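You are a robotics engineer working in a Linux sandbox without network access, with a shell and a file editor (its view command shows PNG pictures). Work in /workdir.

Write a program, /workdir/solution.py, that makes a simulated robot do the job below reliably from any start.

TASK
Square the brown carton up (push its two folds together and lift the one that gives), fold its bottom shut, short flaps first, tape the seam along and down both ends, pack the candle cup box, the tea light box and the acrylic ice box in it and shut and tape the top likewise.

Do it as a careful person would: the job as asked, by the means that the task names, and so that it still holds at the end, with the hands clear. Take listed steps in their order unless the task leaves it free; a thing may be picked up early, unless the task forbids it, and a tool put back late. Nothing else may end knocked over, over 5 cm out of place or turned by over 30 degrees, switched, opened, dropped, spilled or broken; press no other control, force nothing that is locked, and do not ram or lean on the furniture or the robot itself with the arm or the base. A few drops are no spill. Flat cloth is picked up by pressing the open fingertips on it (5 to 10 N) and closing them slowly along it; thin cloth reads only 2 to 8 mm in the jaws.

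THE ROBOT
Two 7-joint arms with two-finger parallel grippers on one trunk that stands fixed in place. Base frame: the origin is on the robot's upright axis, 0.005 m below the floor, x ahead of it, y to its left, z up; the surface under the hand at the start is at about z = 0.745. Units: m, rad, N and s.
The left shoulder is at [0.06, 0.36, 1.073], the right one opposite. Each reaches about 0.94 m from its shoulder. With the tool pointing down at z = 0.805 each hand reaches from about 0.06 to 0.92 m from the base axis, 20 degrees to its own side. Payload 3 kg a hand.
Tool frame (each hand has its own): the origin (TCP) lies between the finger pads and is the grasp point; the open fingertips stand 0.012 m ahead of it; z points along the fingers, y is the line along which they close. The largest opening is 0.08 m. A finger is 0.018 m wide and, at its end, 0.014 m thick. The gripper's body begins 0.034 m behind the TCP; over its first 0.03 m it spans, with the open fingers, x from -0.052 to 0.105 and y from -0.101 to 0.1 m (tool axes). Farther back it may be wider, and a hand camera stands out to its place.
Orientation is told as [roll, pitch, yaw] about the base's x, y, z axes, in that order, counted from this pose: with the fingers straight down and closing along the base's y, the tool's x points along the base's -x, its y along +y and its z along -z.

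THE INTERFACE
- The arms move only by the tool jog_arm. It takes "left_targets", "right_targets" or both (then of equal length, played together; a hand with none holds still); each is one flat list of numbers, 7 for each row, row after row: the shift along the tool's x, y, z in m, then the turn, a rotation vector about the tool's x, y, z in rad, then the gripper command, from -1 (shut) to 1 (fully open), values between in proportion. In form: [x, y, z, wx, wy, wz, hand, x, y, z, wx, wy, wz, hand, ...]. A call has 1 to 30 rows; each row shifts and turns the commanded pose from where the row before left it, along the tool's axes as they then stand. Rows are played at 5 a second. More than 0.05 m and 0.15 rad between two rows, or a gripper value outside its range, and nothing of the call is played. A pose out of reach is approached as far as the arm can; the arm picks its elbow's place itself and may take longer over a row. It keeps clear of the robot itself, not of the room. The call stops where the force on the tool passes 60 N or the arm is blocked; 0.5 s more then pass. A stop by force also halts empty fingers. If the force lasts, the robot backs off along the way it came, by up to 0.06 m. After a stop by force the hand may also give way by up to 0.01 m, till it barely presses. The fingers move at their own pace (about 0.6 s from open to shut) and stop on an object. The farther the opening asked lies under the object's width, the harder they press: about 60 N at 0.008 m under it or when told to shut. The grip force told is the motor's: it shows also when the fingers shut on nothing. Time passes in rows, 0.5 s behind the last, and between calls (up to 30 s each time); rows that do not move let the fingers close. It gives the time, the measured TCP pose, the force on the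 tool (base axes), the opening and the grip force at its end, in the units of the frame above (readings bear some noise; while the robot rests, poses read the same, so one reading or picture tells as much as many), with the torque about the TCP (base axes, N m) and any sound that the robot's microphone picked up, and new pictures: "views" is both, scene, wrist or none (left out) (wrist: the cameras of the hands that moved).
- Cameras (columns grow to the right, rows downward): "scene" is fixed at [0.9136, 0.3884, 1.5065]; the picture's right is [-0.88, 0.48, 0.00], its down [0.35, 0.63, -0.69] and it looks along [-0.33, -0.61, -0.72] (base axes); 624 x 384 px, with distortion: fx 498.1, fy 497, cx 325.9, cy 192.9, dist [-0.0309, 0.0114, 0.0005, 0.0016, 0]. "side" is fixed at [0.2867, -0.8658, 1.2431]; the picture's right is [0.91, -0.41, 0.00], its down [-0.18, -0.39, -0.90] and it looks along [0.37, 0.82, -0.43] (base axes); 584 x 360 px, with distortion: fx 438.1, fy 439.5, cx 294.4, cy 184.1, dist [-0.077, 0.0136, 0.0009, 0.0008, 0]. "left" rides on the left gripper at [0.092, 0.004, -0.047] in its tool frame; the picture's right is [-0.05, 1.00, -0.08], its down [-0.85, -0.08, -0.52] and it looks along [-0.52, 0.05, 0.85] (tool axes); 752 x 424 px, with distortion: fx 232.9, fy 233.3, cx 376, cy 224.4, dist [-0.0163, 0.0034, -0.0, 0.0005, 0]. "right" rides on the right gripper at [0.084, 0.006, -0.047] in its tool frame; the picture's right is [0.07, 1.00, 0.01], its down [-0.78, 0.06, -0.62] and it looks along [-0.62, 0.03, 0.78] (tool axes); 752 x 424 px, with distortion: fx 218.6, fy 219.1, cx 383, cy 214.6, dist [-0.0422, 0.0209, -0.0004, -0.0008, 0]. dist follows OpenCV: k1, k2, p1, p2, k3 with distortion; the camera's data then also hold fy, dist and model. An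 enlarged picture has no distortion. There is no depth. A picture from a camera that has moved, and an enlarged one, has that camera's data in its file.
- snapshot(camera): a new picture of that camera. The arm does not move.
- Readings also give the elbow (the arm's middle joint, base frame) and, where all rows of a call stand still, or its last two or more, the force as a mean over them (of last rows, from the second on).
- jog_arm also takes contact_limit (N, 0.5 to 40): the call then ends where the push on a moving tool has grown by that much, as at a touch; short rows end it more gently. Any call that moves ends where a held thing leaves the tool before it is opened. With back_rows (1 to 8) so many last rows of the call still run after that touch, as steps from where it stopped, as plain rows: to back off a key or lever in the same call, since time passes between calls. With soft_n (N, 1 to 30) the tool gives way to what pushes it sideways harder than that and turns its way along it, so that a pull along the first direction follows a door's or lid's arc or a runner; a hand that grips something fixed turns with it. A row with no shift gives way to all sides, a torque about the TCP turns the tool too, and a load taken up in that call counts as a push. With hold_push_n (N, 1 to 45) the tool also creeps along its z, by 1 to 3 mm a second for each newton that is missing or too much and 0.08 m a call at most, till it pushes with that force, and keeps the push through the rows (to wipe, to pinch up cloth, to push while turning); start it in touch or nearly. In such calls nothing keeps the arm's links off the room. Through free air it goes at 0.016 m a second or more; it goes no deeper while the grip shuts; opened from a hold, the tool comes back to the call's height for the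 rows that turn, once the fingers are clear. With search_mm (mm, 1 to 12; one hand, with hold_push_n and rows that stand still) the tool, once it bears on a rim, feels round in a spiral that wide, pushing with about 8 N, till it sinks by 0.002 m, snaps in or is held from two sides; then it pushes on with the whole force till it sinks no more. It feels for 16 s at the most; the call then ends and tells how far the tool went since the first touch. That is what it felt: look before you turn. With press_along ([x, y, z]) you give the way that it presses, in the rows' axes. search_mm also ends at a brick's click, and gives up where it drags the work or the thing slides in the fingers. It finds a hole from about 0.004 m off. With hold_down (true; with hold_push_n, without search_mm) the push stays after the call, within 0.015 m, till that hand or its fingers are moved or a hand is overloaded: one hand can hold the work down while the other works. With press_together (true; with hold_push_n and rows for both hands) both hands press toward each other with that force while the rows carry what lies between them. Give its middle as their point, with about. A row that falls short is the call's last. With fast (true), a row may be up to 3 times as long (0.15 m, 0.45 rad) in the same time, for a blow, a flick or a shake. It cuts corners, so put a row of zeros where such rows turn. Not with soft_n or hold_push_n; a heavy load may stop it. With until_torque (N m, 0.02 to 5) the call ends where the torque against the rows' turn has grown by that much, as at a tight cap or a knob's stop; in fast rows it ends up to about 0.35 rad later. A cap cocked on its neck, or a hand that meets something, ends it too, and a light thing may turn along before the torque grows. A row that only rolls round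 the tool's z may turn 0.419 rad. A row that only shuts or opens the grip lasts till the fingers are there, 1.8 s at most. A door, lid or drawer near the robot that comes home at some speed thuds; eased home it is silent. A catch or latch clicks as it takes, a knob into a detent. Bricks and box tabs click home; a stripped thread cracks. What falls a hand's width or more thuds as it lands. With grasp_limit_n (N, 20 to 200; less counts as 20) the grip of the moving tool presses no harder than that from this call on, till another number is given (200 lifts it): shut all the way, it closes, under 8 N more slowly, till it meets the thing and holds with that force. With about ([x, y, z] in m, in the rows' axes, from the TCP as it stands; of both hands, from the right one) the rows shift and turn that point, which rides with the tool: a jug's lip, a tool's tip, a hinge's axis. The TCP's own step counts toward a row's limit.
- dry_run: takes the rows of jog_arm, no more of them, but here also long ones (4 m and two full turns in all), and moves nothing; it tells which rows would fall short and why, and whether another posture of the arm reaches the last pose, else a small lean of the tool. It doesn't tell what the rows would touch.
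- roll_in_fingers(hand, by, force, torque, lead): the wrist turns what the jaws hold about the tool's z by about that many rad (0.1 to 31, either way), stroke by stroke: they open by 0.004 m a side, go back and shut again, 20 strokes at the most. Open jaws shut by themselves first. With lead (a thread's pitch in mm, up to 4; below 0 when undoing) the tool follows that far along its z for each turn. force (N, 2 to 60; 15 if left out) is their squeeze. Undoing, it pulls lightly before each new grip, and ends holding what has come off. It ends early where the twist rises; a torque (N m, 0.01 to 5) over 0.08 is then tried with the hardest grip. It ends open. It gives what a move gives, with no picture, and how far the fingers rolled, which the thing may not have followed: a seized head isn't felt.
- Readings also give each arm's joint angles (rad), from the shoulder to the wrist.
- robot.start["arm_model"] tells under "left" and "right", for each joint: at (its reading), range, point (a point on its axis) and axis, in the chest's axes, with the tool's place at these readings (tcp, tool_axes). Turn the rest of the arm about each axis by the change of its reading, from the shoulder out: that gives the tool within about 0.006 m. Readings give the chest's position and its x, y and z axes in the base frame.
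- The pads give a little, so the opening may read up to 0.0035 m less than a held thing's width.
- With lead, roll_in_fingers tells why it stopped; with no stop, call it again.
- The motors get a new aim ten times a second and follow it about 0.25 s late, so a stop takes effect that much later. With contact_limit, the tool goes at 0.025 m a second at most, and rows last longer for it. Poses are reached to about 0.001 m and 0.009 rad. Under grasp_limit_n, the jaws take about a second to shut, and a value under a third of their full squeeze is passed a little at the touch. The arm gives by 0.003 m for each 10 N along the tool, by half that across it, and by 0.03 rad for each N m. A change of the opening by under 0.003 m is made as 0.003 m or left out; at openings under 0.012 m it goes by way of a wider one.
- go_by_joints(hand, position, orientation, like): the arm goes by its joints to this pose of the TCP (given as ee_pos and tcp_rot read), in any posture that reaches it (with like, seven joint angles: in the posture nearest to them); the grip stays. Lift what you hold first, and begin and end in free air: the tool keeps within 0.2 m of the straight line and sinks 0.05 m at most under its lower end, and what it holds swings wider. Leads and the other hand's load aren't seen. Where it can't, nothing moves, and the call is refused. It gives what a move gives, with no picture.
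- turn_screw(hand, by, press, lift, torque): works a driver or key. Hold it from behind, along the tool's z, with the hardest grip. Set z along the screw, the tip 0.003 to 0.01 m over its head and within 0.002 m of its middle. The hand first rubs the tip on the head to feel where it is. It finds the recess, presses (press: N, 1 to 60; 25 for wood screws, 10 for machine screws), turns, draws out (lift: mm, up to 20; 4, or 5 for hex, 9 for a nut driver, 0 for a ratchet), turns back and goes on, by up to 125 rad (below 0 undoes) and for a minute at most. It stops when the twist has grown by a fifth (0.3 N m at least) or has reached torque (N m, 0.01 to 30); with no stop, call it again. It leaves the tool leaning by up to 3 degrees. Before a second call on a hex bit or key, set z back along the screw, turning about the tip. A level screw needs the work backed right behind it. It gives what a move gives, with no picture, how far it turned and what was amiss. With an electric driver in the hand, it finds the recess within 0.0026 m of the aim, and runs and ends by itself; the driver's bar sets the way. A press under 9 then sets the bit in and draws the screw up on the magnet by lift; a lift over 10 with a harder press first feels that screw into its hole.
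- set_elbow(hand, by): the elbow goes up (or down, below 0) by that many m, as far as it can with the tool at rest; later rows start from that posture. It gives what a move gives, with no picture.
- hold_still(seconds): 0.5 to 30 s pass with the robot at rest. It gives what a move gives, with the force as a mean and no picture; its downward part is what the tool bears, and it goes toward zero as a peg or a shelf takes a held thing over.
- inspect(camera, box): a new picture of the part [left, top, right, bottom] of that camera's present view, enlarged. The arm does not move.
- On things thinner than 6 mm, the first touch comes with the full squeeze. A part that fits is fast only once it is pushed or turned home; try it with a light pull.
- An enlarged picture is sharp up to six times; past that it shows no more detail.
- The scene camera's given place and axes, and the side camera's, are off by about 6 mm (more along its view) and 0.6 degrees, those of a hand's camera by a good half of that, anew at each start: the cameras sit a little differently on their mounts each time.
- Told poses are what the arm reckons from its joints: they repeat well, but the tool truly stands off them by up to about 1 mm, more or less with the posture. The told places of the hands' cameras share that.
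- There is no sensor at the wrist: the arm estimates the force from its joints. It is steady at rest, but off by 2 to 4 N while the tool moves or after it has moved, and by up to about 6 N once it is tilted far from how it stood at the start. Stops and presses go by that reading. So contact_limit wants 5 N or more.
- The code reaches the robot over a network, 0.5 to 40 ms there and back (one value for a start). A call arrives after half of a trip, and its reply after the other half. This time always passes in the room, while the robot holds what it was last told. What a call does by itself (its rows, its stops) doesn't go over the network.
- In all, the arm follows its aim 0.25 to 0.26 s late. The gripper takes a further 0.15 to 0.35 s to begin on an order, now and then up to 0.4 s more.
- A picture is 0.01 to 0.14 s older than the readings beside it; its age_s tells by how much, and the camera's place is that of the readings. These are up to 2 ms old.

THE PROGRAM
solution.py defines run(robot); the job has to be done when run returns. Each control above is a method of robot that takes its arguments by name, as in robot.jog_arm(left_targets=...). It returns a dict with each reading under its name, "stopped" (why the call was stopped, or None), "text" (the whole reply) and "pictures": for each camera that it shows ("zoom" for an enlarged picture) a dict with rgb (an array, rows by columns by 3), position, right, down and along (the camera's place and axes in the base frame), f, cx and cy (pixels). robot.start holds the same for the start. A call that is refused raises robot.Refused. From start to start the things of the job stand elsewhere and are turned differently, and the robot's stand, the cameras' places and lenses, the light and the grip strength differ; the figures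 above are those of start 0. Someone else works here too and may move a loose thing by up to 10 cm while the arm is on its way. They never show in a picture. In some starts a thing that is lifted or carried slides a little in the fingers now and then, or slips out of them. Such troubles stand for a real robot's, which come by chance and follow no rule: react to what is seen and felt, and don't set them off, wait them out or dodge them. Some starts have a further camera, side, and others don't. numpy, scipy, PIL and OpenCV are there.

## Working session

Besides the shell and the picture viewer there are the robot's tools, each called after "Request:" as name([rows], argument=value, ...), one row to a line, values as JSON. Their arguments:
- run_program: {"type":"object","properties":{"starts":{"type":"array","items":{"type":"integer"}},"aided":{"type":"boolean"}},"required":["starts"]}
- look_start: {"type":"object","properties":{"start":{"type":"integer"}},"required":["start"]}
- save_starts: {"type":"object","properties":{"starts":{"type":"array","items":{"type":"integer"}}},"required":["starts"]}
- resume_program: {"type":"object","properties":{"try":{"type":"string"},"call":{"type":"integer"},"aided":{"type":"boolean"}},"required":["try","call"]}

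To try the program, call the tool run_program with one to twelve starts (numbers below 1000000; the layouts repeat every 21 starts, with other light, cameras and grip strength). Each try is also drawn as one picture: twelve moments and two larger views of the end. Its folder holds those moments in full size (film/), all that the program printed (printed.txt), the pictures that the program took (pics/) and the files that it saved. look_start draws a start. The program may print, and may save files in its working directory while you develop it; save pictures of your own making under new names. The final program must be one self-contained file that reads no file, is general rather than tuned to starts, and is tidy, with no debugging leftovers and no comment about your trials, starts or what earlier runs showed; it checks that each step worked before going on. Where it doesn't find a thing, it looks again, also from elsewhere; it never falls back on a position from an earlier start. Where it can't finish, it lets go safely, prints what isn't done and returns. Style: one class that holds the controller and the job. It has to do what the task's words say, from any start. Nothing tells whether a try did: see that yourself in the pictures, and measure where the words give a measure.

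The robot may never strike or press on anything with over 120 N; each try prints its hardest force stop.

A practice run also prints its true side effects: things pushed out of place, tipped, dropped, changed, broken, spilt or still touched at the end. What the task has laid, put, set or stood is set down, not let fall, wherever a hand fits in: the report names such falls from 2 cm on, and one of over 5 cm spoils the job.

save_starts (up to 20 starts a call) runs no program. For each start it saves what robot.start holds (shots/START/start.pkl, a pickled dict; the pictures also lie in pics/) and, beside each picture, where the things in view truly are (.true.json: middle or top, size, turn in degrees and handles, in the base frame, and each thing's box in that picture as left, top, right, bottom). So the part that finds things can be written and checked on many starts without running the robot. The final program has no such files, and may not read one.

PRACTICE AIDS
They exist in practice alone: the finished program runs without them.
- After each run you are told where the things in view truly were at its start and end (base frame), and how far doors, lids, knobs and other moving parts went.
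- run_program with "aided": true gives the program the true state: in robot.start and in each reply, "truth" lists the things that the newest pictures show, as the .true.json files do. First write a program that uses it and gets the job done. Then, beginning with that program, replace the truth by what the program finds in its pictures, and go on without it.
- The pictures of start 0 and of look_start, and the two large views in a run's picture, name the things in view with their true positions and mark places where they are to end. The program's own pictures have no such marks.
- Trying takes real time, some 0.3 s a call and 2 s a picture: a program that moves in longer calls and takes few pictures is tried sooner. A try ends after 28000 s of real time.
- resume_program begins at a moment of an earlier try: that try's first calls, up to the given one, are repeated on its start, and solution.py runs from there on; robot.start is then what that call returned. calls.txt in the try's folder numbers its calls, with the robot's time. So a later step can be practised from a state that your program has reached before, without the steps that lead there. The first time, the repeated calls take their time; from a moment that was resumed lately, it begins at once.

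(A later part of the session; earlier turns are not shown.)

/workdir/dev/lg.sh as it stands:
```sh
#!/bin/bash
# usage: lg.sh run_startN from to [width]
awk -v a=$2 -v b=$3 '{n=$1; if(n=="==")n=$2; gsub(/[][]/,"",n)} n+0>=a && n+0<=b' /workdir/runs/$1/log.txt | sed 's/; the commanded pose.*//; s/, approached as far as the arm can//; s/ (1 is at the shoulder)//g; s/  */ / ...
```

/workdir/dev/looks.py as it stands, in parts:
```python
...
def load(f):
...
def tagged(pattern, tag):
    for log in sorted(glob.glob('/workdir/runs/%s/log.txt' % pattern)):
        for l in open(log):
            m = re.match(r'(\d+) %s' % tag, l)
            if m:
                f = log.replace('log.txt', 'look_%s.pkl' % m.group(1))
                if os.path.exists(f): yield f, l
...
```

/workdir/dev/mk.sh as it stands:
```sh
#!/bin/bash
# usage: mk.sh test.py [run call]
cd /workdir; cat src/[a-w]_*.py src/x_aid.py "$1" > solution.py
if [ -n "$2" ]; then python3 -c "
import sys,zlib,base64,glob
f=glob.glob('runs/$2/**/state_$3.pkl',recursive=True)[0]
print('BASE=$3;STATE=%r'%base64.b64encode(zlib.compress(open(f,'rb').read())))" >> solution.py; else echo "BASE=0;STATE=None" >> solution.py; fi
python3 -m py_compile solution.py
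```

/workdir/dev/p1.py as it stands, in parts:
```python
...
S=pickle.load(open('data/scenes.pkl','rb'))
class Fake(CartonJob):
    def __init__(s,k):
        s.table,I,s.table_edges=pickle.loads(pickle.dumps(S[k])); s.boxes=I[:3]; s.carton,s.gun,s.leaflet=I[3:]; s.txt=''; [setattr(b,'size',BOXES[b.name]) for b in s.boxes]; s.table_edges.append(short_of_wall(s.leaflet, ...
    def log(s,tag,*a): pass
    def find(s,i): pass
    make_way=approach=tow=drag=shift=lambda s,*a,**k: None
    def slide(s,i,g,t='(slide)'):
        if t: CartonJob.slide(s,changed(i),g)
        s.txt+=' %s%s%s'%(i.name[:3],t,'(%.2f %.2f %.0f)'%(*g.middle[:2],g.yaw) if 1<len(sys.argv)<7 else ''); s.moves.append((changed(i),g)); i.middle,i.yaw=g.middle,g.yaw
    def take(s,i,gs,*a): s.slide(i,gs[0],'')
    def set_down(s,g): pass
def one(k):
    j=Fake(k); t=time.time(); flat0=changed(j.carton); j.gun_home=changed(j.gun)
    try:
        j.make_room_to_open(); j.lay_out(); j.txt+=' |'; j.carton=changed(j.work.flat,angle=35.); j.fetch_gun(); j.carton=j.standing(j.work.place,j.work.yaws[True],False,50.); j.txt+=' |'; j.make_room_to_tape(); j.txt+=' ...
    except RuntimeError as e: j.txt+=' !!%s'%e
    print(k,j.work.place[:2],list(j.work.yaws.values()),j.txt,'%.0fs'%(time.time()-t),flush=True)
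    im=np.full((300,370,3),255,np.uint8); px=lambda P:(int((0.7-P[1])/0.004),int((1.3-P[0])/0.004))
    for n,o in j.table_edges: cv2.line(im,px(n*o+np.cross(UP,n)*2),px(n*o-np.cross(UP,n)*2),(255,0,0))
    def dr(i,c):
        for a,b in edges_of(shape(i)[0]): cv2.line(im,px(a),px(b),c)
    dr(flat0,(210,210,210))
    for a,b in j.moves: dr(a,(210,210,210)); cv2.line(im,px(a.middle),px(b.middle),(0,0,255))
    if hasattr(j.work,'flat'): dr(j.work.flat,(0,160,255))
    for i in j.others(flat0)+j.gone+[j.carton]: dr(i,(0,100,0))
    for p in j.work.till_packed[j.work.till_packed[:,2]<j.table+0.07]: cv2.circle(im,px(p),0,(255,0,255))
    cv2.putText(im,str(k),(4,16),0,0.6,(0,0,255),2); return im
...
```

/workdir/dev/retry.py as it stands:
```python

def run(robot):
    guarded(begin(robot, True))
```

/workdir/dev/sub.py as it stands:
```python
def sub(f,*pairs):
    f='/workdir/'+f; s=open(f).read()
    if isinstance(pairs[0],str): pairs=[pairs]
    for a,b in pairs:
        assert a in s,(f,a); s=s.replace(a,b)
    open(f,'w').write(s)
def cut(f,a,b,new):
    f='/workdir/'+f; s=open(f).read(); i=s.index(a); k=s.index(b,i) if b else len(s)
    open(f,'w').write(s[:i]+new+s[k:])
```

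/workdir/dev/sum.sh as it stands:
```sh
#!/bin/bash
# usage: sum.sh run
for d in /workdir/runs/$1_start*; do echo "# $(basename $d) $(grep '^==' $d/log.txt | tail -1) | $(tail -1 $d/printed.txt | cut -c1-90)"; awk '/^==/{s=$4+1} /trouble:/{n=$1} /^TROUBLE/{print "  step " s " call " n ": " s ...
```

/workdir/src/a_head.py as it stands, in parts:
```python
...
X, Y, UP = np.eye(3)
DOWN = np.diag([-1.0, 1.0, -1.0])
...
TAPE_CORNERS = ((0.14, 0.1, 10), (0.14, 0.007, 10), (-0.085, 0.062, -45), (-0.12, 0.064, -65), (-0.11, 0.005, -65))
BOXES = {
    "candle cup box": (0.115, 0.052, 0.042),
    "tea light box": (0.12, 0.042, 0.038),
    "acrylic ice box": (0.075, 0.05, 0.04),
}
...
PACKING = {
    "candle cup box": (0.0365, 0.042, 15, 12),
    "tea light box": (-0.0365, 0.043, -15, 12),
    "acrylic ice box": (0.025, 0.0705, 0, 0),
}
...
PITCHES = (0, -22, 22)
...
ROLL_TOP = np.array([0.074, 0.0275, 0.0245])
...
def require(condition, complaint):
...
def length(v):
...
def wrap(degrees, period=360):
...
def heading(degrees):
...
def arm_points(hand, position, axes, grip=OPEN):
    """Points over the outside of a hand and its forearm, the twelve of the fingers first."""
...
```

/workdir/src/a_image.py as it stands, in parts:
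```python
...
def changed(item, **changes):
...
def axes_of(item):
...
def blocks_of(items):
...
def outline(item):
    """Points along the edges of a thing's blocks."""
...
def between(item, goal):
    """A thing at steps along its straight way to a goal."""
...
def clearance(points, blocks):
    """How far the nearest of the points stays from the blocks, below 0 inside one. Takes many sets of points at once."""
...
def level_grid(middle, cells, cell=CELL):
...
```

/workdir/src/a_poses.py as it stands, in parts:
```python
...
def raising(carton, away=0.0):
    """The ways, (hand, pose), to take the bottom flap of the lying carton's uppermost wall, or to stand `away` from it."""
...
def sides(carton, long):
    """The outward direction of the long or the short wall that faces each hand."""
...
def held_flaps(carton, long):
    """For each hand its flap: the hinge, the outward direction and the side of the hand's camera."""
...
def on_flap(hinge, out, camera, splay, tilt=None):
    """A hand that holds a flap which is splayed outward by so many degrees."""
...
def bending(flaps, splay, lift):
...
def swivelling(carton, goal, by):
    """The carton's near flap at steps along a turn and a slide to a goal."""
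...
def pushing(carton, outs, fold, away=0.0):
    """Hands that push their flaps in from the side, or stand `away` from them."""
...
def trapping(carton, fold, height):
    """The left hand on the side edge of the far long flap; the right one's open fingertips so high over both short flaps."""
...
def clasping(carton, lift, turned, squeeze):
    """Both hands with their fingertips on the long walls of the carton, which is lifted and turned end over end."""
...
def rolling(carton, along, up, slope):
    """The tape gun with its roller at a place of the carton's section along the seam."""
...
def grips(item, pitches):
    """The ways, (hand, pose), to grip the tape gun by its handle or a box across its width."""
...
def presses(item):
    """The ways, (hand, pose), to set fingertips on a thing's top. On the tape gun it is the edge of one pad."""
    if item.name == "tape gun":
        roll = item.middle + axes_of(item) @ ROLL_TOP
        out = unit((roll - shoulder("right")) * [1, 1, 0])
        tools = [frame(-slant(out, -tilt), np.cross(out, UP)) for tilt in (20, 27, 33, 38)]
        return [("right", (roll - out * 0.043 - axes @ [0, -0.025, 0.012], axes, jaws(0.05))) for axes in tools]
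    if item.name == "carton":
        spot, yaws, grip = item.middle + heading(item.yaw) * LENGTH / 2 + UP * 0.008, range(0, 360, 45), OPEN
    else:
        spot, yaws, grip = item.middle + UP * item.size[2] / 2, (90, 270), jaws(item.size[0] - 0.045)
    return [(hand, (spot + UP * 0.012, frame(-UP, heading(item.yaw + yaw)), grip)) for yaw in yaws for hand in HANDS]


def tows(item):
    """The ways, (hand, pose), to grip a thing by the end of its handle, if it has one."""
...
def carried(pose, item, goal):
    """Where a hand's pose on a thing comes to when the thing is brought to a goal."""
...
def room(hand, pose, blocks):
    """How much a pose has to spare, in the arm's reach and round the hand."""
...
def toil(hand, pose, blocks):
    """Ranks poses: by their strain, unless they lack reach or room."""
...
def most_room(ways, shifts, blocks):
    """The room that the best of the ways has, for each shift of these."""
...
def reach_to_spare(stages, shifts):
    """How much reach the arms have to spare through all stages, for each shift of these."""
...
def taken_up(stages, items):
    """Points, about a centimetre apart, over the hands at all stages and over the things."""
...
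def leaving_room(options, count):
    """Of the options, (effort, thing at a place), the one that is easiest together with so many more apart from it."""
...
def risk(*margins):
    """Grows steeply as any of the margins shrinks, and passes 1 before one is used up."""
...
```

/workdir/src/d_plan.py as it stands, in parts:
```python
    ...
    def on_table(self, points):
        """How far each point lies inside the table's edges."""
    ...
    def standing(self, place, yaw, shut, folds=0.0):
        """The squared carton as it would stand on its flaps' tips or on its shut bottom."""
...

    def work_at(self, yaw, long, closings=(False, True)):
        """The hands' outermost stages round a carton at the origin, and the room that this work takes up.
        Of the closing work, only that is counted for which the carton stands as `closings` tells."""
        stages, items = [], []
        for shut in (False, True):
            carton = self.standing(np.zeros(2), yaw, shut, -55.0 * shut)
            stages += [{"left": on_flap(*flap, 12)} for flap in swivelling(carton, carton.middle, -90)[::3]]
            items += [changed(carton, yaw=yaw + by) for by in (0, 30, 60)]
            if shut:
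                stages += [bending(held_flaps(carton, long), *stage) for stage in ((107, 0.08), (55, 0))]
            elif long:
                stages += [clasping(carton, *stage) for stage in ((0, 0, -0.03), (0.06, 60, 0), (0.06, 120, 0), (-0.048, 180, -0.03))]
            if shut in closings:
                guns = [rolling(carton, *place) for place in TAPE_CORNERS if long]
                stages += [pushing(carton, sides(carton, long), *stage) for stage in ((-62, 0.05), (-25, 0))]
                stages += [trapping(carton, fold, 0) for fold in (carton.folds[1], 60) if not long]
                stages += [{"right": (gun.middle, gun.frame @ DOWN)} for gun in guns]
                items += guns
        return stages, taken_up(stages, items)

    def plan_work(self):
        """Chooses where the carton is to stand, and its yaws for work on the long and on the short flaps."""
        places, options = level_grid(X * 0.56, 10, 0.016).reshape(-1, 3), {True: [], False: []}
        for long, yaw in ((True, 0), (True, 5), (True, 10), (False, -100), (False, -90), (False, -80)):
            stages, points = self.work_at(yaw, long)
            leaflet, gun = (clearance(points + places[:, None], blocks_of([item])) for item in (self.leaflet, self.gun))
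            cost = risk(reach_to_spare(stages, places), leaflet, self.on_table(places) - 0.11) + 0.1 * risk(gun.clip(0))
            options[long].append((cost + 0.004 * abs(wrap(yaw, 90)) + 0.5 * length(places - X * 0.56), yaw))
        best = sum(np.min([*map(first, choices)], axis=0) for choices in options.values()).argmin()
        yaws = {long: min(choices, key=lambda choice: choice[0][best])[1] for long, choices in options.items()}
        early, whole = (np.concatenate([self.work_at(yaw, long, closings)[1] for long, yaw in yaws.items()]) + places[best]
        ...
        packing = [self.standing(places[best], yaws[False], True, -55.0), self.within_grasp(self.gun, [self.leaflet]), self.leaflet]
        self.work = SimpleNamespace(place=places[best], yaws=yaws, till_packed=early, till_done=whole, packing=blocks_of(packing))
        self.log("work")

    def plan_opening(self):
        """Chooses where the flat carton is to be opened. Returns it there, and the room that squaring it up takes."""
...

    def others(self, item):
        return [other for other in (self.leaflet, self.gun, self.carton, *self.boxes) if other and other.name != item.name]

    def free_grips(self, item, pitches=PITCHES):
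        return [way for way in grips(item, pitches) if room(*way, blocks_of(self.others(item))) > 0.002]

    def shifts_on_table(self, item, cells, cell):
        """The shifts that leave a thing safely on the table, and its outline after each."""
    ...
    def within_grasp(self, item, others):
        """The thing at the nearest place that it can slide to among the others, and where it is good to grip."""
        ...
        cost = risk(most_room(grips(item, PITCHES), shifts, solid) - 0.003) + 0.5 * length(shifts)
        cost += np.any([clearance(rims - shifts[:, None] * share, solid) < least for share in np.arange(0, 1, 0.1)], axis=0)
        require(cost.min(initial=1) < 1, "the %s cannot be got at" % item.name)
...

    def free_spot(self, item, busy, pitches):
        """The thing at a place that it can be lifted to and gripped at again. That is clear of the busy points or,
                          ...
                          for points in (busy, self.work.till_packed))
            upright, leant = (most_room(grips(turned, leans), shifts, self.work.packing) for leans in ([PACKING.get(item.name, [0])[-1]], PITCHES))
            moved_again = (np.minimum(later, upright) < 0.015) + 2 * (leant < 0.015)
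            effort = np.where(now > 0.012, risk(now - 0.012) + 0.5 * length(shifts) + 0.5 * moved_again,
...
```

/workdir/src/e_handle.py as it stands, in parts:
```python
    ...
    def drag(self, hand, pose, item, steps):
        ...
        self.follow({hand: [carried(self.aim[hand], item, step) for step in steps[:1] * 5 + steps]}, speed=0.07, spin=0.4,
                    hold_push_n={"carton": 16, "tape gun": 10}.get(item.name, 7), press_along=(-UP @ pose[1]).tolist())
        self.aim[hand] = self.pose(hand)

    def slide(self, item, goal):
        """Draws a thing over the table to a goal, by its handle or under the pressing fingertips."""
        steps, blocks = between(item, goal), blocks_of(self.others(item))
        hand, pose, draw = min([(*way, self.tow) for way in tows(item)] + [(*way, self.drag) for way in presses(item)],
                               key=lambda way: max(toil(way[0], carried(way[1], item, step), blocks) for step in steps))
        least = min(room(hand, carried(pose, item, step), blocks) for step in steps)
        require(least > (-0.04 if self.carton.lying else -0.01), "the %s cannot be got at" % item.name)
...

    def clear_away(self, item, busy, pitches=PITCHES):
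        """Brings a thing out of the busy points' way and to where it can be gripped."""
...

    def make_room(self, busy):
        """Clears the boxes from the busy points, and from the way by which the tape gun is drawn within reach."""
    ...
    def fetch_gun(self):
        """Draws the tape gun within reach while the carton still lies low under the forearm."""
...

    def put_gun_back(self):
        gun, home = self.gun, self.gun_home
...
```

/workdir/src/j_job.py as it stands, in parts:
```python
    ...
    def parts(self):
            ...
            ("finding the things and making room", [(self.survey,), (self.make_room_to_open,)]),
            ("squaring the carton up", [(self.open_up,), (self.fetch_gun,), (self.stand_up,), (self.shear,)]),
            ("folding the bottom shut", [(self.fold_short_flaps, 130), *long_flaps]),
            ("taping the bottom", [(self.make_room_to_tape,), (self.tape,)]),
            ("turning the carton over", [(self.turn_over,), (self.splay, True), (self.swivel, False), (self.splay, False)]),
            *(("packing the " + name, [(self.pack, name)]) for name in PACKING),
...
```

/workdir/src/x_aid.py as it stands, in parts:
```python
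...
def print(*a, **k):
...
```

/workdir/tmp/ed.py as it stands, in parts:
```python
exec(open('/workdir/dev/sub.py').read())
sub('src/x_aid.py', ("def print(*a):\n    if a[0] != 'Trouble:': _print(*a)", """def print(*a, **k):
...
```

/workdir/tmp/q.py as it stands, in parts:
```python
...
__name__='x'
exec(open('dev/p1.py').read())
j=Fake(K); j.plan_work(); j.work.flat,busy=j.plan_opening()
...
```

```bash
cd /workdir; dev/sum.sh 076; cat tmp/p1.txt | sort -n | cut -c1-170; grep -h "load: tape\|straightened" runs/076_start{3,12,8}/log.txt | tr -s ' ' | cut -c1-120
```

```text
# 076_start12 == 543 step 26 home t=1328 | The carton is packed, shut and taped.
  step 5 call 99: shut_on_flaps < stand_up a flap is not in the fingers
# 076_start15 == 176 step 10 fold_last_flap t=487 | Stopped (the acrylic ice box cannot be got at). Not done: taping the bottom, and all that 
  step 11 call 200: slide < clear_away < make_room < make_room_to_tape the acrylic ice box cannot be got at
  step 11 call 212: slide < clear_away < make_room < make_room_to_tape the acrylic ice box cannot be got at
  step 11 call 224: slide < clear_away < make_room < make_room_to_tape the acrylic ice box cannot be got at
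# 076_start3 == 516 step 26 home t=1250 | The carton is packed, shut and taped.
# 076_start6 == 87 step 3 open_up t=226 | Stopped (the tape gun stays in the way). Not done: squaring the carton up, and all that fo
  step 4 call 141: clear_away < fetch_gun the tape gun stays in the way
  step 4 call 200: clear_away < fetch_gun the tape gun stays in the way
  step 4 call 260: clear_away < fetch_gun the tape gun stays in the way
# 076_start7 == 78 step 3 open_up t=212 | Stopped (the tape gun cannot be got at). Not done: squaring the carton up, and all that fo
  step 4 call 122: within_grasp < clear_away < fetch_gun the tape gun cannot be got at
  step 4 call 131: within_grasp < clear_away < fetch_gun the tape gun cannot be got at
  step 4 call 140: within_grasp < clear_away < fetch_gun the tape gun cannot be got at
# 076_start8 == 551 step 26 home t=1357 | The carton is packed, shut and taped.
  step 5 call 95: approach < stand_up the carton has been moved
  step 11 call 191: approach < take < clear_away < make_room < make_room_to_tape the acrylic ice box has been moved
  step 12 call 226: follow < move < shift < take < tape stopped in row 4 (right hand): the held thing left the tool; the commanded pose is now the measured one
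0 [ 0.56 -0.02] [0, -90]  can tea acr | | | | 20s
1 [ 0.59 -0.03] [0, -90]  can tea acr car(slide) | | | acr | 29s
2 [ 0.61 -0.02] [0, -90]  can tea acr car(slide) | tap(slide) | acr | !!the acrylic ice box cannot be got at 39s
3 [ 0.56 -0.02] [0, -80]  acr can(slide) can tea car(slide) | | | | 42s
4 [ 0.58 -0.03] [0, -90]  can tea acr car(slide) | tap(slide) | acr | tea | tap(slide) 132s
5 [ 0.59 -0.02] [0, -80]  can acr car(slide) | tap(slide) | tea | | tap(slide) 115s
6 [ 0.56 -0.02] [0, -80]  can tea car(slide) | tap(slide) | acr | | tap(slide) 29s
7 [ 0.62 -0.13] [0, -90]  can tea car(slide) | tap(slide) | !!the acrylic ice box cannot be got at 14s
8 [0.53 0.  ] [0, -80]  can tea car(slide) | tap(slide) | acr | | tap(slide) 39s
9 [ 0.56 -0.14] [10, -90]  can tea car(slide) | tap(slide) | tea acr | | tap(slide) 38s
10 [0.51 0.16] [10, -90]  can tea acr car(slide) | tap(slide) | | | tap(slide) 23s
11 [0.56 0.  ] [0, -90]  can tea acr car(slide) | | | | 29s
12 [ 0.59 -0.03] [0, -90]  tea acr car(slide) | tap(slide) | can(slide) | | tap(slide) 28s
13 [ 0.61 -0.02] [0, -90]  can tea acr car(slide) | | tap | | tap 41s
14 [0.48 0.06] [10, -90]  can tea acr car(slide) | | | | 19s
15 [ 0.59 -0.06] [0, -90]  can tea car(slide) | tap(slide) | tea !!the acrylic ice box cannot be got at 45s
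16 [0.61 0.02] [0, -80]  can tea acr car(slide) | | | | 47s
17 [0.56 0.02] [0, -90]  can tea acr car(slide) | | | | 28s
18 [0.46 0.08] [10, -90]  can tea acr car(slide) | | | | 38s
19 [0.51 0.03] [5, -90]  can tea car(slide) | | acr(slide) | | 38s
20 [ 0.58 -0.03] [0, -90]  can tea acr car(slide) | tap(slide) | | | tap(slide) 62s
204 load: tape gun off [-42. 15. 33.] yaw -0.3 pitch 19.3 shift [-4. -0. 2.] support 0.71 gap 0.0220 21 N
208 straightened: L[ 1.3 -0.8 -0.1] R[-0.6 -3.2 -5.3] | th 88.7 bb=53 fb=51 lb=88 rb=88 mid [ 0.56 -0.015 0.854] yaw -17
211 load: tape gun off [-46. -21. 36.] yaw -0.5 pitch -0.9 shift [-1. -0. -2.] support 0.65 gap 0.0220 21 N
255 load: tape gun off [ 6. -0. 11.] yaw -0.1 pitch -0.2 shift [ 0.5 -0. 3.4] support 0.24 gap 0.0220 21 N
449 load: tape gun off [-43. 14. 33.] yaw -0.2 pitch 19.2 shift [-3.6 -0. 1.9] support 0.68 gap 0.0220 21 N
453 straightened: L[ 0. -1.9 -0.7] R[ 0.9 -2.9 -6.1] | th 88.7 fb=90 bt=41 ft=46 lt=87 rt=87 mid [ 0.561 -0.017 0.788] y
456 load: tape gun off [-44. -24. 36.] yaw -0.6 pitch -1.5 shift [-0.9 0. -1.1] support 0.64 gap 0.0220 21 N
503 load: tape gun off [ 5. -1. 12.] yaw -0.1 pitch 2.0 shift [0.7 0. 2.7] support 0.24 gap 0.0220 21 N
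228 load: tape gun off [-43. 14. 35.] yaw -0.7 pitch 18.7 shift [-2.1 0. 0.8] support 0.79 gap 0.0220 21 N
232 straightened: L[0.1 2.1 1.6] R[-1.1 -1.9 -8.1] | th 88.7 bb=53 fb=50 lb=88 rb=88 mid [ 0.59 -0.03 0.863] yaw -179.6 
235 load: tape gun off [-44. -22. 38.] yaw -1.6 pitch -1.8 shift [ 0.7 0. -0.6] support 0.76 gap 0.0220 21 N
275 load: tape gun off [1. 1. 3.] yaw -0.0 pitch -0.8 shift [ 0.5 -0. -3.5] support 0.24 gap 0.0220 21 N
469 load: tape gun off [-43. 14. 35.] yaw -0.3 pitch 18.0 shift [-1.5 -0. 0.3] support 0.78 gap 0.0220 21 N
473 straightened: L[-0.7 1. 2.1] R[-1.1 -3.7 -8. ] | th 88.7 bb=90 fb=90 bt=40 ft=46 lt=87 rt=87 mid [ 0.591 -0.034 0.79
476 load: tape gun off [-43. -24. 37.] yaw -1.9 pitch -1.5 shift [ 0.3 0. -1. ] support 0.76 gap 0.0220 21 N
520 load: tape gun off [1. 0. 4.] yaw -0.2 pitch 1.0 shift [ 0. -0. -3.3] support 0.21 gap 0.0220 21 N
243 load: tape gun off [-48. -19. 36.] yaw -1.1 pitch -0.0 shift [-4.7 0. -1.4] support 0.69 gap 0.0220 50 N
289 load: tape gun off [ 0. 4. -3.] yaw -0.4 pitch -0.7 shift [-0. -0. 4.2] support 0.58 gap 0.0220 51 N
482 load: tape gun off [-48. -20. 36.] yaw -0.2 pitch -0.0 shift [-3.7 -0. -1.5] support 0.69 gap 0.0220 50 N
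527 load: tape gun off [-0. 4. -3.] yaw -0.4 pitch -0.7 shift [ 0. -0. 4.7] support 0.55 gap 0.0220 50 N
```

```bash
cd /workdir && dev/lg.sh 076_start6 76 112 170 | grep -v "approach"; echo; dev/lg.sh 076_start7 92 124 170 | grep -v approach
```

```text
78 6: L[ 1.8 19.4 3.2] R[ -6.9 -16.5 2. ] | th 4.7 mid [ 0.607 -0.181 0.742] yaw -105.6
81 opened: L[-1.7 1.7 0.7] R[-2.5 -3.7 4.4] | th 86.0 mid [ 0.622 -0.124 0.807] yaw -105.5
87 found: carton off [-1. 2. -0.] yaw 0.1 ang 32.9 support 0.50
== 87 step 3 open_up t=226
89 found: tape gun off [2. 0. 0.] yaw 0.2 support 0.85
 [93] ['stopped in row 7 (right hand']
96 slid: L[-0.9 -0.2 0.6] R[-0.8 -0.2 0.8] | th 32.6 mid [ 0.575 -0.134 0.772] yaw -125.7
99 found: tape gun off [ 2. -1. 0.] yaw -0.1 support 0.88
 [103] ['stopped in row 5 (right hand']
106 slid: L[-1. -0.8 1.9] R[-1.1 -0.7 0.8] | th 32.6 mid [ 0.575 -0.134 0.772] yaw -125.7
109 found: tape gun off [ 2. -1. 0.] yaw -0.3 support 0.87

 [94] ['stopped in row 6 (right hand']
97 slid: L[ 0.6 -0.4 -1.2] R[ 2.2 -0.7 1.5] | th 29.9 mid [ 0.666 -0.287 0.783] yaw -78.0
100 found: tape gun off [-1. -0. 1.] yaw -0.7 support 0.88
 [104] ['stopped in row 6 (right hand']
107 slid: L[ 0.7 -0.2 0.5] R[ 2.6 0.4 -0.2] | th 29.9 mid [ 0.666 -0.287 0.783] yaw -78.0
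110 found: tape gun off [-0. -0. 1.] yaw -0.0 support 0.88
 [114] ['stopped in row 6 (right hand']
117 slid: L[ 0.3 -0.2 -0.3] R[ 1.5 0.4 -0.4] | th 30.1 mid [ 0.663 -0.287 0.784] yaw -79.3
120 found: tape gun off [0. 0. 1.] yaw -0.4 support 0.81
122 trouble: L[ 1.2 -1.1 -0.3] R[ 1.2 -0.9 -1. ] | th 30.1 mid [ 0.664 -0.287 0.784] yaw -79.4
```

```bash
cd /workdir && cat > tmp/g2.py <<'E'
exec(open('/workdir/dev/looks.py').read())
for pat in ('076_start6','076_start7','076_start8','076_start12','076_start15'):
    print(pat)
    for f,l in list(tagged(pat,'found: tape'))[:5]:
        d=pickle.load(open(f,'rb')); g=d['state']['gun']; t=d['truth'].get('red tape gun')
        if t: print('  ',f[-12:],'expected',g.middle[:2],round(g.yaw),'true',(np.array(t['centre'])-heading(t['yaw'])*0.037-heading(t['yaw']+90)*0.0168)[:2],t['yaw'])
E
python3 tmp/g2.py; ls runs/076_start6/pics | grep -E "(scene|side).png" | head -20 | tr '\n' ' '
```

```text
076_start6
   /look_89.pkl expected [ 0.935  -0.4403] 85 true [ 0.9325 -0.4403] 85.0
   /look_99.pkl expected [ 0.8142 -0.3902] 85 true [ 0.9328 -0.4396] 84.0
   look_109.pkl expected [ 0.8148 -0.3904] 84 true [ 0.9348 -0.4396] 84.0
   look_119.pkl expected [ 0.8166 -0.3902] 84 true [ 0.9352 -0.4398] 83.0
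   look_129.pkl expected [ 0.8174 -0.3904] 83 true [ 0.9355 -0.44  ] 82.0
076_start7
   /look_80.pkl expected [ 0.9415 -0.6263] 62 true [ 0.9415 -0.6256] 62.0
   /look_90.pkl expected [ 0.781  -0.5863] 61 true [ 0.85   -0.5862] 74.0
   look_100.pkl expected [ 0.7701 -0.5972] 74 true [ 0.8527 -0.5867] 78.0
   look_110.pkl expected [ 0.7721 -0.597 ] 77 true [ 0.8541 -0.5864] 80.0
   look_120.pkl expected [ 0.7637 -0.6064] 80 true [ 0.8451 -0.5647] 102.0
076_start8
   /look_81.pkl expected [ 1.0174 -0.3599] 84 true [ 1.0168 -0.3596] 84.0
   /look_91.pkl expected [ 0.8274 -0.4299] 84 true [ 0.8437 -0.4201] 93.0
   look_217.pkl expected [ 0.8444 -0.4203] 93 true [ 0.8437 -0.4201] 93.0
   look_219.pkl expected [ 0.8444 -0.4203] 93 true [ 0.8437 -0.4201] 93.0
   look_234.pkl expected [ 0.8439 -0.4204] 93 true [ 0.8447 -0.4201] 93.0
076_start12
   /look_82.pkl expected [ 0.9101 -0.5058] 69 true [ 0.9064 -0.5066] 69.0
   /look_92.pkl expected [ 0.78   -0.4868] 69 true [ 0.7864 -0.4896] 69.0
   look_217.pkl expected [ 0.7898 -0.4891] 69 true [ 0.7864 -0.4896] 69.0
   look_219.pkl expected [ 0.7894 -0.4891] 69 true [ 0.7864 -0.4896] 69.0
   look_460.pkl expected [ 0.7894 -0.4891] 69 true [ 0.7884 -0.4906] 69.0
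076_start15
   /look_81.pkl expected [ 0.9406 -0.5077] 6 true [ 0.94   -0.5086] 6.0
   /look_92.pkl expected [ 0.8    -0.4397] 6 true [ 0.799  -0.4386] 6.0
000_scene.png 000_side.png 033_scene.png 034_side.png 054_scene.png 055_side.png 069_scene.png 070_side.png 080_scene.png 081_side.png 092_scene.png 093_side.png 095_scene.png 096_side.png 098_scene.png 099_side.png 116_scene.png 117_side.png 127_scene.png 128_side.png 
```

```bash
cd /workdir && cat > tmp/g2.py <<'E'
exec(open('/workdir/dev/looks.py').read())
for log in sorted(glob.glob('/workdir/runs/0[67]*/log.txt')):
    L=[l for l in open(log) if re.match(r'\d+ (slid|found)',l)]
    out=[]
    for i,l in enumerate(L[:-1]):
        if 'slid' in l and 'found: tape' in L[i+1]:
            P=[]
            for k in (i-1,i+1):
                f=log.replace('log.txt','look_%s.pkl'%L[k].split()[0])
                if not os.path.exists(f): break
                d=pickle.load(open(f,'rb')); g=d['state']['gun']; t=d['truth'].get('red tape gun')
                if t: P.append((np.array(t['centre'])+heading(t['yaw'])*0.037+heading(t['yaw']+90)*0.0107,t['yaw']))
            if len(P)==2:
                goal=g.middle+axes_of(g)@ROLL_TOP
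                out.append('%.0f/%.0f y%+.0f'%(1000*length((P[1][0]-P[0][0])[:2]),1000*length((goal-P[0][0])[:2]),P[1][1]-P[0][1]))
    if out: print(log[14:-8],out[:5])
E
python3 tmp/g2.py; ls runs/076_start6/pics | grep right.png | sed -n 14,22p | tr '\n' ' '
```

```text
070_start4 ['118/122 y-1']
074_start10 ['179/188 y-2']
074_start2 ['103/113 y+1', '102/103 y+1']
074_start5 ['117/120 y+0', '119/115 y+1']
074_start7 ['181/193 y-1']
074_start9 ['203/204 y+1']
075_start10 ['149/160 y-1', '153/152 y+1']
075_start12 ['121/127 y+1']
076_start12 ['121/128 y+0', '125/120 y+0']
076_start15 ['157/156 y+0']
076_start6 ['2/129 y-1', '2/128 y+0', '2/128 y-1', '2/128 y-1', '1/128 y+0']
076_start7 ['115/164 y+12', '3/81 y+4', '1/80 y+2', '39/93 y+22']
076_start8 ['196/203 y+9', '201/196 y-9']
087_right.png 106_right.png 109_right.png 111_right.png 120_right.png 122_right.png 131_right.png 133_right.png 142_right.png 
```

```bash
cd /workdir && cat > tmp/e.py <<'E'
exec(open('/workdir/dev/sub.py').read())
sub('src/a_poses.py',('for tilt in (20, 27, 33, 38)','for tilt in (28, 33, 38)'),('out * 0.043','out * 0.041'))
sub('src/e_handle.py','"tape gun": 10}','"tape gun": 16}')
sub('src/e_handle.py','hold_push_n={"carton": 16, "tape gun": 16}.get(item.name, 7)','hold_push_n=7 if item.name in BOXES else 16')
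sub('src/d_plan.py',
('''        self.work = SimpleNamespace(place=places[best], yaws=yaws, till_packed=early, till_done=whole, packing=blocks_of(packing))
''','''        self.work = SimpleNamespace(place=places[best], yaws=yaws, till_packed=early, till_done=whole, packing=blocks_of(packing),
                                    hiding=blocks_of([*packing, self.standing(places[best], yaws[True], False, 45.0)]))
'''),
('''        cost += np.any([clearance(rims - shifts''','''        ways = [way for way in tows(item) + presses(item) if room(*way, solid) > -0.005]
        cost += 0.2 * risk(most_room(ways or presses(item), shifts, solid).clip(0))
        cost += np.any([clearance(rims - shifts'''),
('''            upright, leant = (most_room(grips(turned, leans), shifts, self.work.packing) for leans in ([PACKING.get(item.name, [0])[-1]], PITCHES))
''','''            upright = most_room(grips(turned, PACKING.get(item.name, [0])[-1:]), shifts, self.work.packing)
            leant = most_room(grips(turned, PITCHES), shifts, self.work.hiding)
'''))
cut('src/e_handle.py','    def make_room(self','    def put_gun_back','''    def make_room(self, busy, boxes):
        """Clears those boxes from the busy points, first the ones that are free to grip."""
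        boxes = [box for box in boxes if clearance(busy, blocks_of([box])) < 0.012]
        while boxes:
            boxes.sort(key=lambda box: not self.free_grips(box))
            self.clear_away(boxes.pop(0), busy)

    def way_of_gun(self):
        """The room that it takes to draw the tape gun within reach past the half open carton."""
        gun, fixed = self.gun, [self.leaflet, changed(self.work.flat, angle=35.0)]
        if most_room(grips(gun, PITCHES), 0, blocks_of([self.leaflet])) > 0.002:
            return taken_up([dict(grips(gun, PITCHES))], [])
        steps = between(gun, self.within_grasp(gun, fixed))
        hand, pose, _ = self.way_to_slide(steps, blocks_of(fixed))
        return taken_up([{hand: carried(pose, gun, step)} for step in steps], steps)

    def make_room_to_open(self):
        self.plan_work()
        self.work.flat, busy = self.plan_opening()
        self.make_room(np.r_[busy, self.way_of_gun()], self.boxes)
        if clearance(self.work.place[None] + UP * self.gun.middle[2], blocks_of([self.gun])) < 0.15:
            self.clear_away(self.gun, busy)

    def make_room_to_stand(self):
        """While the carton still lies low, fetches the tape gun and the boxes that it would hide once it stands."""
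        busy = taken_up([dict(raising(self.carton, 0.04))], [])
        if not self.free_grips(self.gun):
            self.clear_away(self.gun, busy)
        hidden = [box for box in self.boxes if most_room(grips(box, PITCHES), 0, self.work.hiding) < 0.008]
        self.make_room(np.array([*busy, *self.work.till_packed, *(box.middle for box in hidden)]), hidden)

    def make_room_to_tape(self):
        self.make_room(np.r_[self.work.till_packed, taken_up([dict(grips(self.gun, PITCHES))], [])], self.boxes)
        self.clear_away(self.gun, self.work.till_done)

''')
sub('src/e_handle.py',('''    def slide(self, item, goal):
        """Draws a thing over the table to a goal, by its handle or under the pressing fingertips."""
        steps, blocks = between(item, goal), blocks_of(self.others(item))
        hand, pose, draw = min([(*way, self.tow) for way in tows(item)] + [(*way, self.drag) for way in presses(item)],
                               key=lambda way: max(toil(way[0], carried(way[1], item, step), blocks) for step in steps))
''','''    def way_to_slide(self, steps, blocks):
        """The hand, its pose and the means that bring a thing through these steps most easily."""
        item = steps[0]
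        return min([(*way, self.tow) for way in tows(item)] + [(*way, self.drag) for way in presses(item)],
                   key=lambda way: max(toil(way[0], carried(way[1], item, step), blocks) for step in steps))

    def slide(self, item, goal):
        """Draws a thing over the table to a goal, by its handle or under the pressing fingertips."""
        steps, blocks = between(item, goal), blocks_of(self.others(item))
        hand, pose, draw = self.way_to_slide(steps, blocks)
'''))
sub('src/j_job.py','self.fetch_gun','self.make_room_to_stand')
sub('dev/p1.py','j.fetch_gun()','j.make_room_to_stand()')
sub('dev/p1.py',("s.table,I,s.table_edges=pickle.loads(pickle.dumps(S[k]));","s.table,I,s.table_edges=pickle.loads(pickle.dumps(S[k%21]));"),
("s.moves=[]; s.gone=[]\n","""s.moves=[]; s.gone=[]
        if k>20:
            rng=np.random.default_rng(k); P=np.array([b.middle for b in s.boxes])
            while True:
                for b,p in zip(s.boxes,rng.permutation(P)): b.middle=np.r_[p[:2]+rng.uniform(-0.05,0.05,2),s.table+b.size[2]/2]; b.yaw=rng.uniform(0,180)
                if all(clearance(outline(b),blocks_of(s.others(b)))>0.018 and s.on_table(outline(b)).min()>0.03 for b in s.boxes): break
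"""))
E
python3 tmp/e.py; dev/mk.sh dev/retry.py; OMP_NUM_THREADS=1 timeout 570 python3 dev/p1.py | sort -n | cut -c1-170
```

```text
0 [ 0.56 -0.02] [0, -90]  can tea acr | | | | 20s
1 [ 0.59 -0.03] [0, -90]  can tea acr car(slide) | | | | 23s
2 [ 0.61 -0.02] [0, -90]  can tea acr car(slide) | tap(slide) | acr | !!the acrylic ice box cannot be got at 28s
3 [ 0.56 -0.02] [0, -80]  acr can(slide) can tea car(slide) | | | | 19s
4 [ 0.58 -0.03] [0, -90]  can tea acr car(slide) | tap(slide) | acr | tea | tap(slide) 30s
5 [ 0.59 -0.02] [0, -80]  can acr car(slide) | tap(slide) | tea | | tap(slide) 23s
6 [ 0.56 -0.02] [0, -80]  can tea car(slide) | tap(slide) acr | | | tap(slide) 21s
7 [ 0.62 -0.13] [0, -90]  can tea car(slide) | tap(slide) tea acr | | !!the tea light box cannot be got at 19s
8 [0.53 0.  ] [0, -80]  can tea car(slide) | tap(slide) acr | | | tap(slide) 19s
9 [ 0.56 -0.14] [10, -90]  can tea car(slide) | tap(slide) can acr | tea | acr | tap(slide) 27s
10 [0.51 0.16] [10, -90]  can tea acr car(slide) | tap(slide) | | | tap(slide) 18s
11 [0.56 0.  ] [0, -90]  can tea acr car(slide) | | | | 20s
12 [ 0.59 -0.03] [0, -90]  tea acr car(slide) | tap(slide) can | | | tap(slide) 23s
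13 [ 0.61 -0.02] [0, -90]  can tea acr car(slide) | | tap | | tap 35s
14 [0.48 0.06] [10, -90]  can tea acr car(slide) | | | | 18s
15 [ 0.59 -0.06] [0, -90]  can tea car(slide) | tap(slide) acr | can | tea | tap(slide) 24s
16 [0.61 0.02] [0, -80]  can tea acr car(slide) | | | | 21s
17 [0.56 0.02] [0, -90]  can tea acr car(slide) | | | | 19s
18 [0.46 0.08] [10, -90]  can tea acr car(slide) | | | | 20s
19 [0.51 0.03] [5, -90]  can tea car(slide) | acr | | | 18s
20 [ 0.58 -0.03] [0, -90]  can tea acr car(slide) | tap(slide) | | | tap(slide) 23s
```

```bash
cd /workdir && OMP_NUM_THREADS=1 timeout 570 python3 dev/p1.py 2 7 9 15 | sort -n | cut -c1-270
```

```text
2 [ 0.61 -0.02] [0, -90]  can(0.85 0.31 212) tea(0.85 0.19 25) acr(0.71 0.19 81) car(slide)(0.67 -0.06 -83) | tap(slide)(0.79 -0.45 30) | acr(0.84 0.06 141) | !!the acrylic ice box cannot be got at 28s
7 [ 0.62 -0.13] [0, -90]  can(0.84 0.10 165) tea(0.89 -0.17 31) car(slide)(0.64 -0.25 -67) | tap(slide)(0.78 -0.59 62) tea(0.91 -0.31 1) acr(0.85 -0.10 71) | | !!the tea light box cannot be got at 19s
9 [ 0.56 -0.14] [10, -90]  can(0.40 -0.05 102) tea(0.65 0.14 23) car(slide)(0.60 -0.22 -59) | tap(slide)(0.73 -0.62 86) can(0.80 -0.14 192) acr(0.90 -0.50 175) | tea(0.82 -0.27 83) | acr(0.82 -0.27 265) | tap(slide)(0.97 -0.53 86) 28s
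15 [ 0.59 -0.06] [0, -90]  can(0.71 0.15 45) tea(0.86 -0.14 62) car(slide)(0.57 -0.14 -50) | tap(slide)(0.78 -0.51 6) acr(0.83 -0.31 139) | can(0.79 0.21 15) | tea(0.66 -0.37 62) | tap(slide)(0.94 -0.51 6) 23s
```

View /workdir/tmp/a.png

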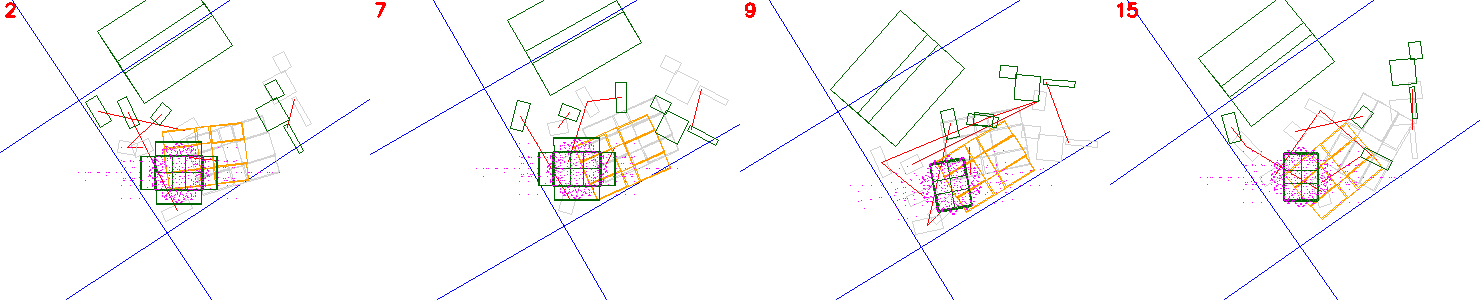

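```bash
cd /workdir && cat > tmp/e.py <<'E'
exec(open('/workdir/dev/sub.py').read())
cut('src/d_plan.py','    def work_at(','    def plan_opening','''    def work_at(self, yaw, long, states):
        """The hands' outermost stages round a carton at the origin, and the room that this work takes up.
        Each state tells whether the carton stands on its shut bottom, and whether its upper end is being closed."""
        stages, items = [], []
        for shut, closing in states:
            carton = self.standing(np.zeros(2), yaw, shut, -55.0 * shut)
            stages += [{"left": on_flap(*flap, 12)} for flap in swivelling(carton, carton.middle, -90)[::3]]
            items += [changed(carton, yaw=yaw + by) for by in (0, 30, 60)]
            if shut:
                stages += [bending(held_flaps(carton, long), *stage) for stage in ((107, 0.08), (55, 0))]
            elif long:
                stages += [clasping(carton, *stage) for stage in ((0, 0, -0.03), (0.06, 60, 0), (0.06, 120, 0), (-0.048, 180, -0.03))]
            if closing:
                guns = [rolling(carton, *place) for place in TAPE_CORNERS if long]
                stages += [pushing(carton, sides(carton, long), *stage) for stage in ((-62, 0.05), (-25, 0))]
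                stages += [trapping(carton, fold, 0) for fold in (carton.folds[1], 60) if not long]
                stages += [{"right": (gun.middle, gun.frame @ DOWN)} for gun in guns]
                items += guns
        return stages, taken_up(stages, items)

    def plan_work(self):
        """Chooses where the carton is to stand, and its yaws for work on the long and on the short flaps."""
        places, options = level_grid(X * 0.56, 10, 0.016).reshape(-1, 3), {True: [], False: []}
        states = (False, True), (True, False), (True, True)
        for long, yaw in ((True, 0), (True, 5), (True, 10), (False, -100), (False, -90), (False, -80)):
            stages, points = self.work_at(yaw, long, states[::2])
            leaflet, gun = (clearance(points + places[:, None], blocks_of([item])) for item in (self.leaflet, self.gun))
            cost = risk(reach_to_spare(stages, places), leaflet, self.on_table(places) - 0.11) + 0.1 * risk(gun.clip(0))
            options[long].append((cost + 0.004 * abs(wrap(yaw, 90)) + 0.5 * length(places - X * 0.56), yaw))
        best = sum(np.min([*map(first, choices)], axis=0) for choices in options.values()).argmin()
        yaws = {long: min(choices, key=lambda choice: choice[0][best])[1] for long, choices in options.items()}
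        ahead, splaying, whole = (np.concatenate([self.work_at(yaw, long, part)[1] for long, yaw in yaws.items()]) + places[best]
                                  for part in (states[:2], states[1:2], states[::2]))
        self.work = SimpleNamespace(place=places[best], yaws=yaws, room_ahead=ahead, room_to_splay=splaying, whole_room=whole,
                                    tall=self.standing(places[best], yaws[True], False, 45.0),
                                    splayed=self.standing(places[best], yaws[False], True, -55.0),
                                    gun=self.within_grasp(self.gun, [self.leaflet]))
        self.log("work")

''')
sub('src/d_plan.py',('''    def free_grips(self, item, pitches=PITCHES):
        return [way for way in grips(item, pitches) if room(*way, blocks_of(self.others(item))) > 0.002]
''','''    def free_grips(self, item, pitches=PITCHES, coming=None):
        """The grips that have room among the other things, and ample room beside one that is yet to come."""
        return [(hand, pose) for hand, pose in grips(item, pitches) if room(hand, pose, blocks_of(self.others(item))) > 0.002
                and clearance(arm_points(hand, *pose), blocks_of([coming])) > 0.009]
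'''))
cut('src/d_plan.py','    def free_spot(',None,'''    def moves_ahead(self, item, shifts):
        """How often a thing would have to be moved again before it is used, for each shift of these."""
        work, fixed = self.work, [self.leaflet, self.work.gun if item.name in BOXES else None]
        upright = most_room(grips(item, PACKING.get(item.name, [0])[-1:]), shifts, blocks_of([work.splayed, *fixed]))
        hidden = [most_room(grips(item, PITCHES), shifts, blocks_of([carton, *fixed])) < 0.015 for carton in (work.tall, work.splayed)]
        return sum(hidden) + (np.minimum(self.apart(item, shifts, work.room_ahead), upright) < 0.015)

    def apart(self, item, shifts, busy):
        return clearance(busy[busy[:, 2] < self.table + 0.08] - shifts[:, None], blocks_of([item]))

    def free_spot(self, item, busy, pitches, coming):
        """The thing at a place that it can be lifted to and gripped at again. That is clear of the busy points and of
        what is coming or, failing this, near the middle, where the other hand can take it on."""
        others, options = self.others(item), []
        solid, loose = blocks_of(others), blocks_of([other for other in others if other.name in (*BOXES, "tape gun")])
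        for by in range(-90, 91, 30):
            turned = changed(item, yaw=item.yaw + by)
            if item.name in BOXES:
                turned.middle = np.r_[item.middle[:2], self.table + item.size[2] / 2]
            shifts, rims = self.shifts_on_table(turned, 40, 0.015)
            cost = risk(clearance(rims, solid) - 0.005, clearance(rims, loose) - 0.03, self.on_table(rims).min(axis=1) + 0.01)
            shifts, cost = shifts[cost < 1], cost[cost < 1]
            cost += risk(most_room([(hand, carried(pose, item, turned)) for hand, pose in self.free_grips(item)], shifts, solid) - 0.003)
            shifts, cost = shifts[cost < 1], cost[cost < 1]
            hindrance = risk(self.apart(turned, shifts, busy) - 0.012, most_room(grips(turned, pitches), shifts, solid) - 0.003,
                             most_room(grips(turned, pitches), shifts, solid + blocks_of([coming])) - 0.012 if coming else 1)
            effort = np.where(hindrance < 1, hindrance + 0.5 * length(shifts) + 0.5 * self.moves_ahead(turned, shifts),
                              4 + 5 * length(item.middle + shifts - self.work.place)) + cost + 0.0003 * abs(by)
            options += [(value, changed(turned, middle=turned.middle + shift)) for value, shift in zip(effort, shifts)]
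        require(options, "there is no room for the " + item.name)
        waiting = [box for box in self.boxes if box is not item and clearance(busy, blocks_of([box])) < 0.012]
        return leaving_room([option for option in options if option[0] < 4] or [min(options, key=first)], len(waiting))

''')
cut('src/e_handle.py','    def clear_away(','    def way_of_gun','''    def clear_away(self, item, busy, pitches=PITCHES, coming=None):
        """Brings a thing out of the busy points' way and to where it can be gripped, also beside what is coming."""
        self.find(item)
        for _ in range(5):
            if self.free_grips(item, pitches, coming) and clearance(busy, blocks_of([item])) > 0.008:
                return
            if self.free_grips(item):
                self.set_down(self.take(item, [self.free_spot(item, busy, pitches, coming)]))
            else:
                self.slide(item, self.within_grasp(item, self.others(item)))
        raise RuntimeError("the %s stays in the way" % item.name)

    def make_room(self, busy, coming=None):
        """Clears the boxes from the busy points and from behind what is coming, first those that are free to grip."""
        boxes = [box for box in self.boxes if clearance(busy, blocks_of([box])) < 0.012
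                 or coming and not self.free_grips(box, coming=coming)]
        while boxes:
            boxes.sort(key=lambda box: not self.free_grips(box))
            self.clear_away(boxes.pop(0), busy, coming=coming)

''')
cut('src/e_handle.py','    def make_room_to_stand','    def put_gun_back','''    def make_room_to_stand(self):
        """While the carton still lies low, fetches the tape gun and the boxes that it would hide once it stands."""
        busy = taken_up([dict(raising(self.carton, 0.04))], [])
        if not self.free_grips(self.gun):
            self.clear_away(self.gun, busy)
        self.work.gun = self.gun
        turning = [self.standing(self.work.place, yaw, True) for yaw in range(0, 180, 15)]
        self.make_room(np.r_[busy, taken_up([dict(grips(self.gun, PITCHES))], turning)], self.work.tall)

    def make_room_to_tape(self):
        self.make_room(np.r_[self.work.room_ahead, taken_up([dict(grips(self.gun, PITCHES))], [])])
        self.clear_away(self.gun, self.work.whole_room)

    def make_room_to_pack(self):
        self.work.room_ahead = self.work.room_to_splay
        self.make_room(self.work.room_ahead, self.work.splayed)

''')
sub('src/e_handle.py','self.make_room(np.r_[busy, self.way_of_gun()], self.boxes)','self.make_room(np.r_[busy, self.way_of_gun()])')
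sub('src/j_job.py','''[(self.turn_over,), (self.splay, True), (self.swivel, False), (self.splay, False)]),''','''[(self.turn_over,), (self.make_room_to_pack,)]),
            ("opening the top", [(self.splay, True), (self.swivel, False), (self.splay, False)]),''')
sub('dev/p1.py',("j.carton=j.standing(j.work.place,j.work.yaws[False],True,-55.); j.txt+=' |';","j.carton=j.standing(j.work.place,j.work.yaws[True],True,0.); j.txt+=' |'; j.make_room_to_pack(); j.carton=j.standing(j.work.place,j.work.yaws[False],True,-55.); j.txt+=' |';"),("j.work.till_packed[j.work.till_packed","j.work.whole_room[j.work.whole_room"))
E
python3 tmp/e.py; dev/mk.sh dev/retry.py; OMP_NUM_THREADS=1 timeout 570 python3 dev/p1.py | sort -n | cut -c1-170 | sed 's/(slide)/~/g; s/\[.*\]//'
```

```text
0   can tea acr car~ | | | | | 19s
1   can tea acr car~ | tea~ | | | acr | 24s
2   can tea acr car~ | tap~ | acr | acr | | tap~ 18s
3   acr can~ can tea car~ | | | | | 16s
4   can tea acr car~ | tap~ | tea | | | tap~ 20s
5   can acr car~ | tap~ | tea | | | tap~ 20s
6   can tea car~ | tap~ | acr | | | tap~ 19s
7   can tea car~ | tap~ acr acr acr acr acr !!the acrylic ice box stays in the way 21s
8   can tea car~ | tap~ tea~ tea | acr | tea | | tap~ 23s
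9   can can can can can !!the candle cup box stays in the way 17s
10   can tea acr car~ | tap~ | acr | | | tap~ 21s
11   can tea acr car~ | | | | | 17s
12   tea acr car~ | tap~ can | | | | tap~ 23s
13   can tea acr car~ | | tap | | | tap 36s
14   can tea acr car~ | | | | | 17s
15   can tea car~ | tap~ acr tea~ | can | can tea | | tap~ 23s
16   can tea acr car~ | | | | | 17s
17   can tea acr car~ | | | | | 18s
18   can tea acr car~ | | | | | 20s
19   can tea car~ | acr | | | | 16s
20   can tea acr car~ | tap~ acr~ acr | | | | tap~ 26s
```

```bash
cd /workdir && cat > tmp/e.py <<'E'
exec(open('/workdir/dev/sub.py').read())
cut('src/d_plan.py','    def others(','    def shifts_on_table','''    def others(self, item, coming=None):
        """The other things on the table, with the carton as it is or as it is coming to stand."""
        things = self.leaflet, self.gun, coming or self.carton, *self.boxes
        return [other for other in things if other and other.name != item.name]

    def free_grips(self, item, pitches=PITCHES, coming=None):
        return [(hand, pose) for hand, pose in grips(item, pitches) if room(hand, pose, blocks_of(self.others(item, coming))) > 0.002
                and clearance(arm_points(hand, *pose), blocks_of([coming])) > 0.007]

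''')
cut('src/d_plan.py','            hindrance = risk(','            options += [(value','''            ways = grips(turned, pitches)
            margins = (self.apart(turned, shifts, busy) - 0.012, most_room(ways, shifts, blocks_of(self.others(item, coming))) - 0.005,
                       most_room(ways, shifts, blocks_of([coming])) - 0.01)
            effort = np.where(np.min(margins, axis=0) > 0, risk(*margins) + 0.5 * (length(shifts) + self.moves_ahead(turned, shifts)),
                              6 + 5 * length(item.middle + shifts - self.work.place)) + cost + 0.0003 * abs(by)
''')
sub('src/d_plan.py','option[0] < 4]','option[0] < 6]')
E
python3 tmp/e.py; dev/mk.sh dev/retry.py; OMP_NUM_THREADS=1 timeout 570 python3 dev/p1.py 1 7 8 9 15 20 | sort -n | cut -c1-330 | sed 's/(slide)/~/g; s/\[.*\]//'
```

```text
1   can tea acr car~ | | | | | 19s
7   can tea car~ | tap~ acr acr acr acr acr !!the acrylic ice box stays in the way 20s
8   can tea car~ | tap~ | acr | | | tap~ 16s
9   can tea car~ | tap~ | tea acr | can | | tap~ 20s
15   can tea car~ | tap~ acr | can | tea | | tap~ 20s
20   can tea acr car~ | tap~ | | | | tap~ 23s
```

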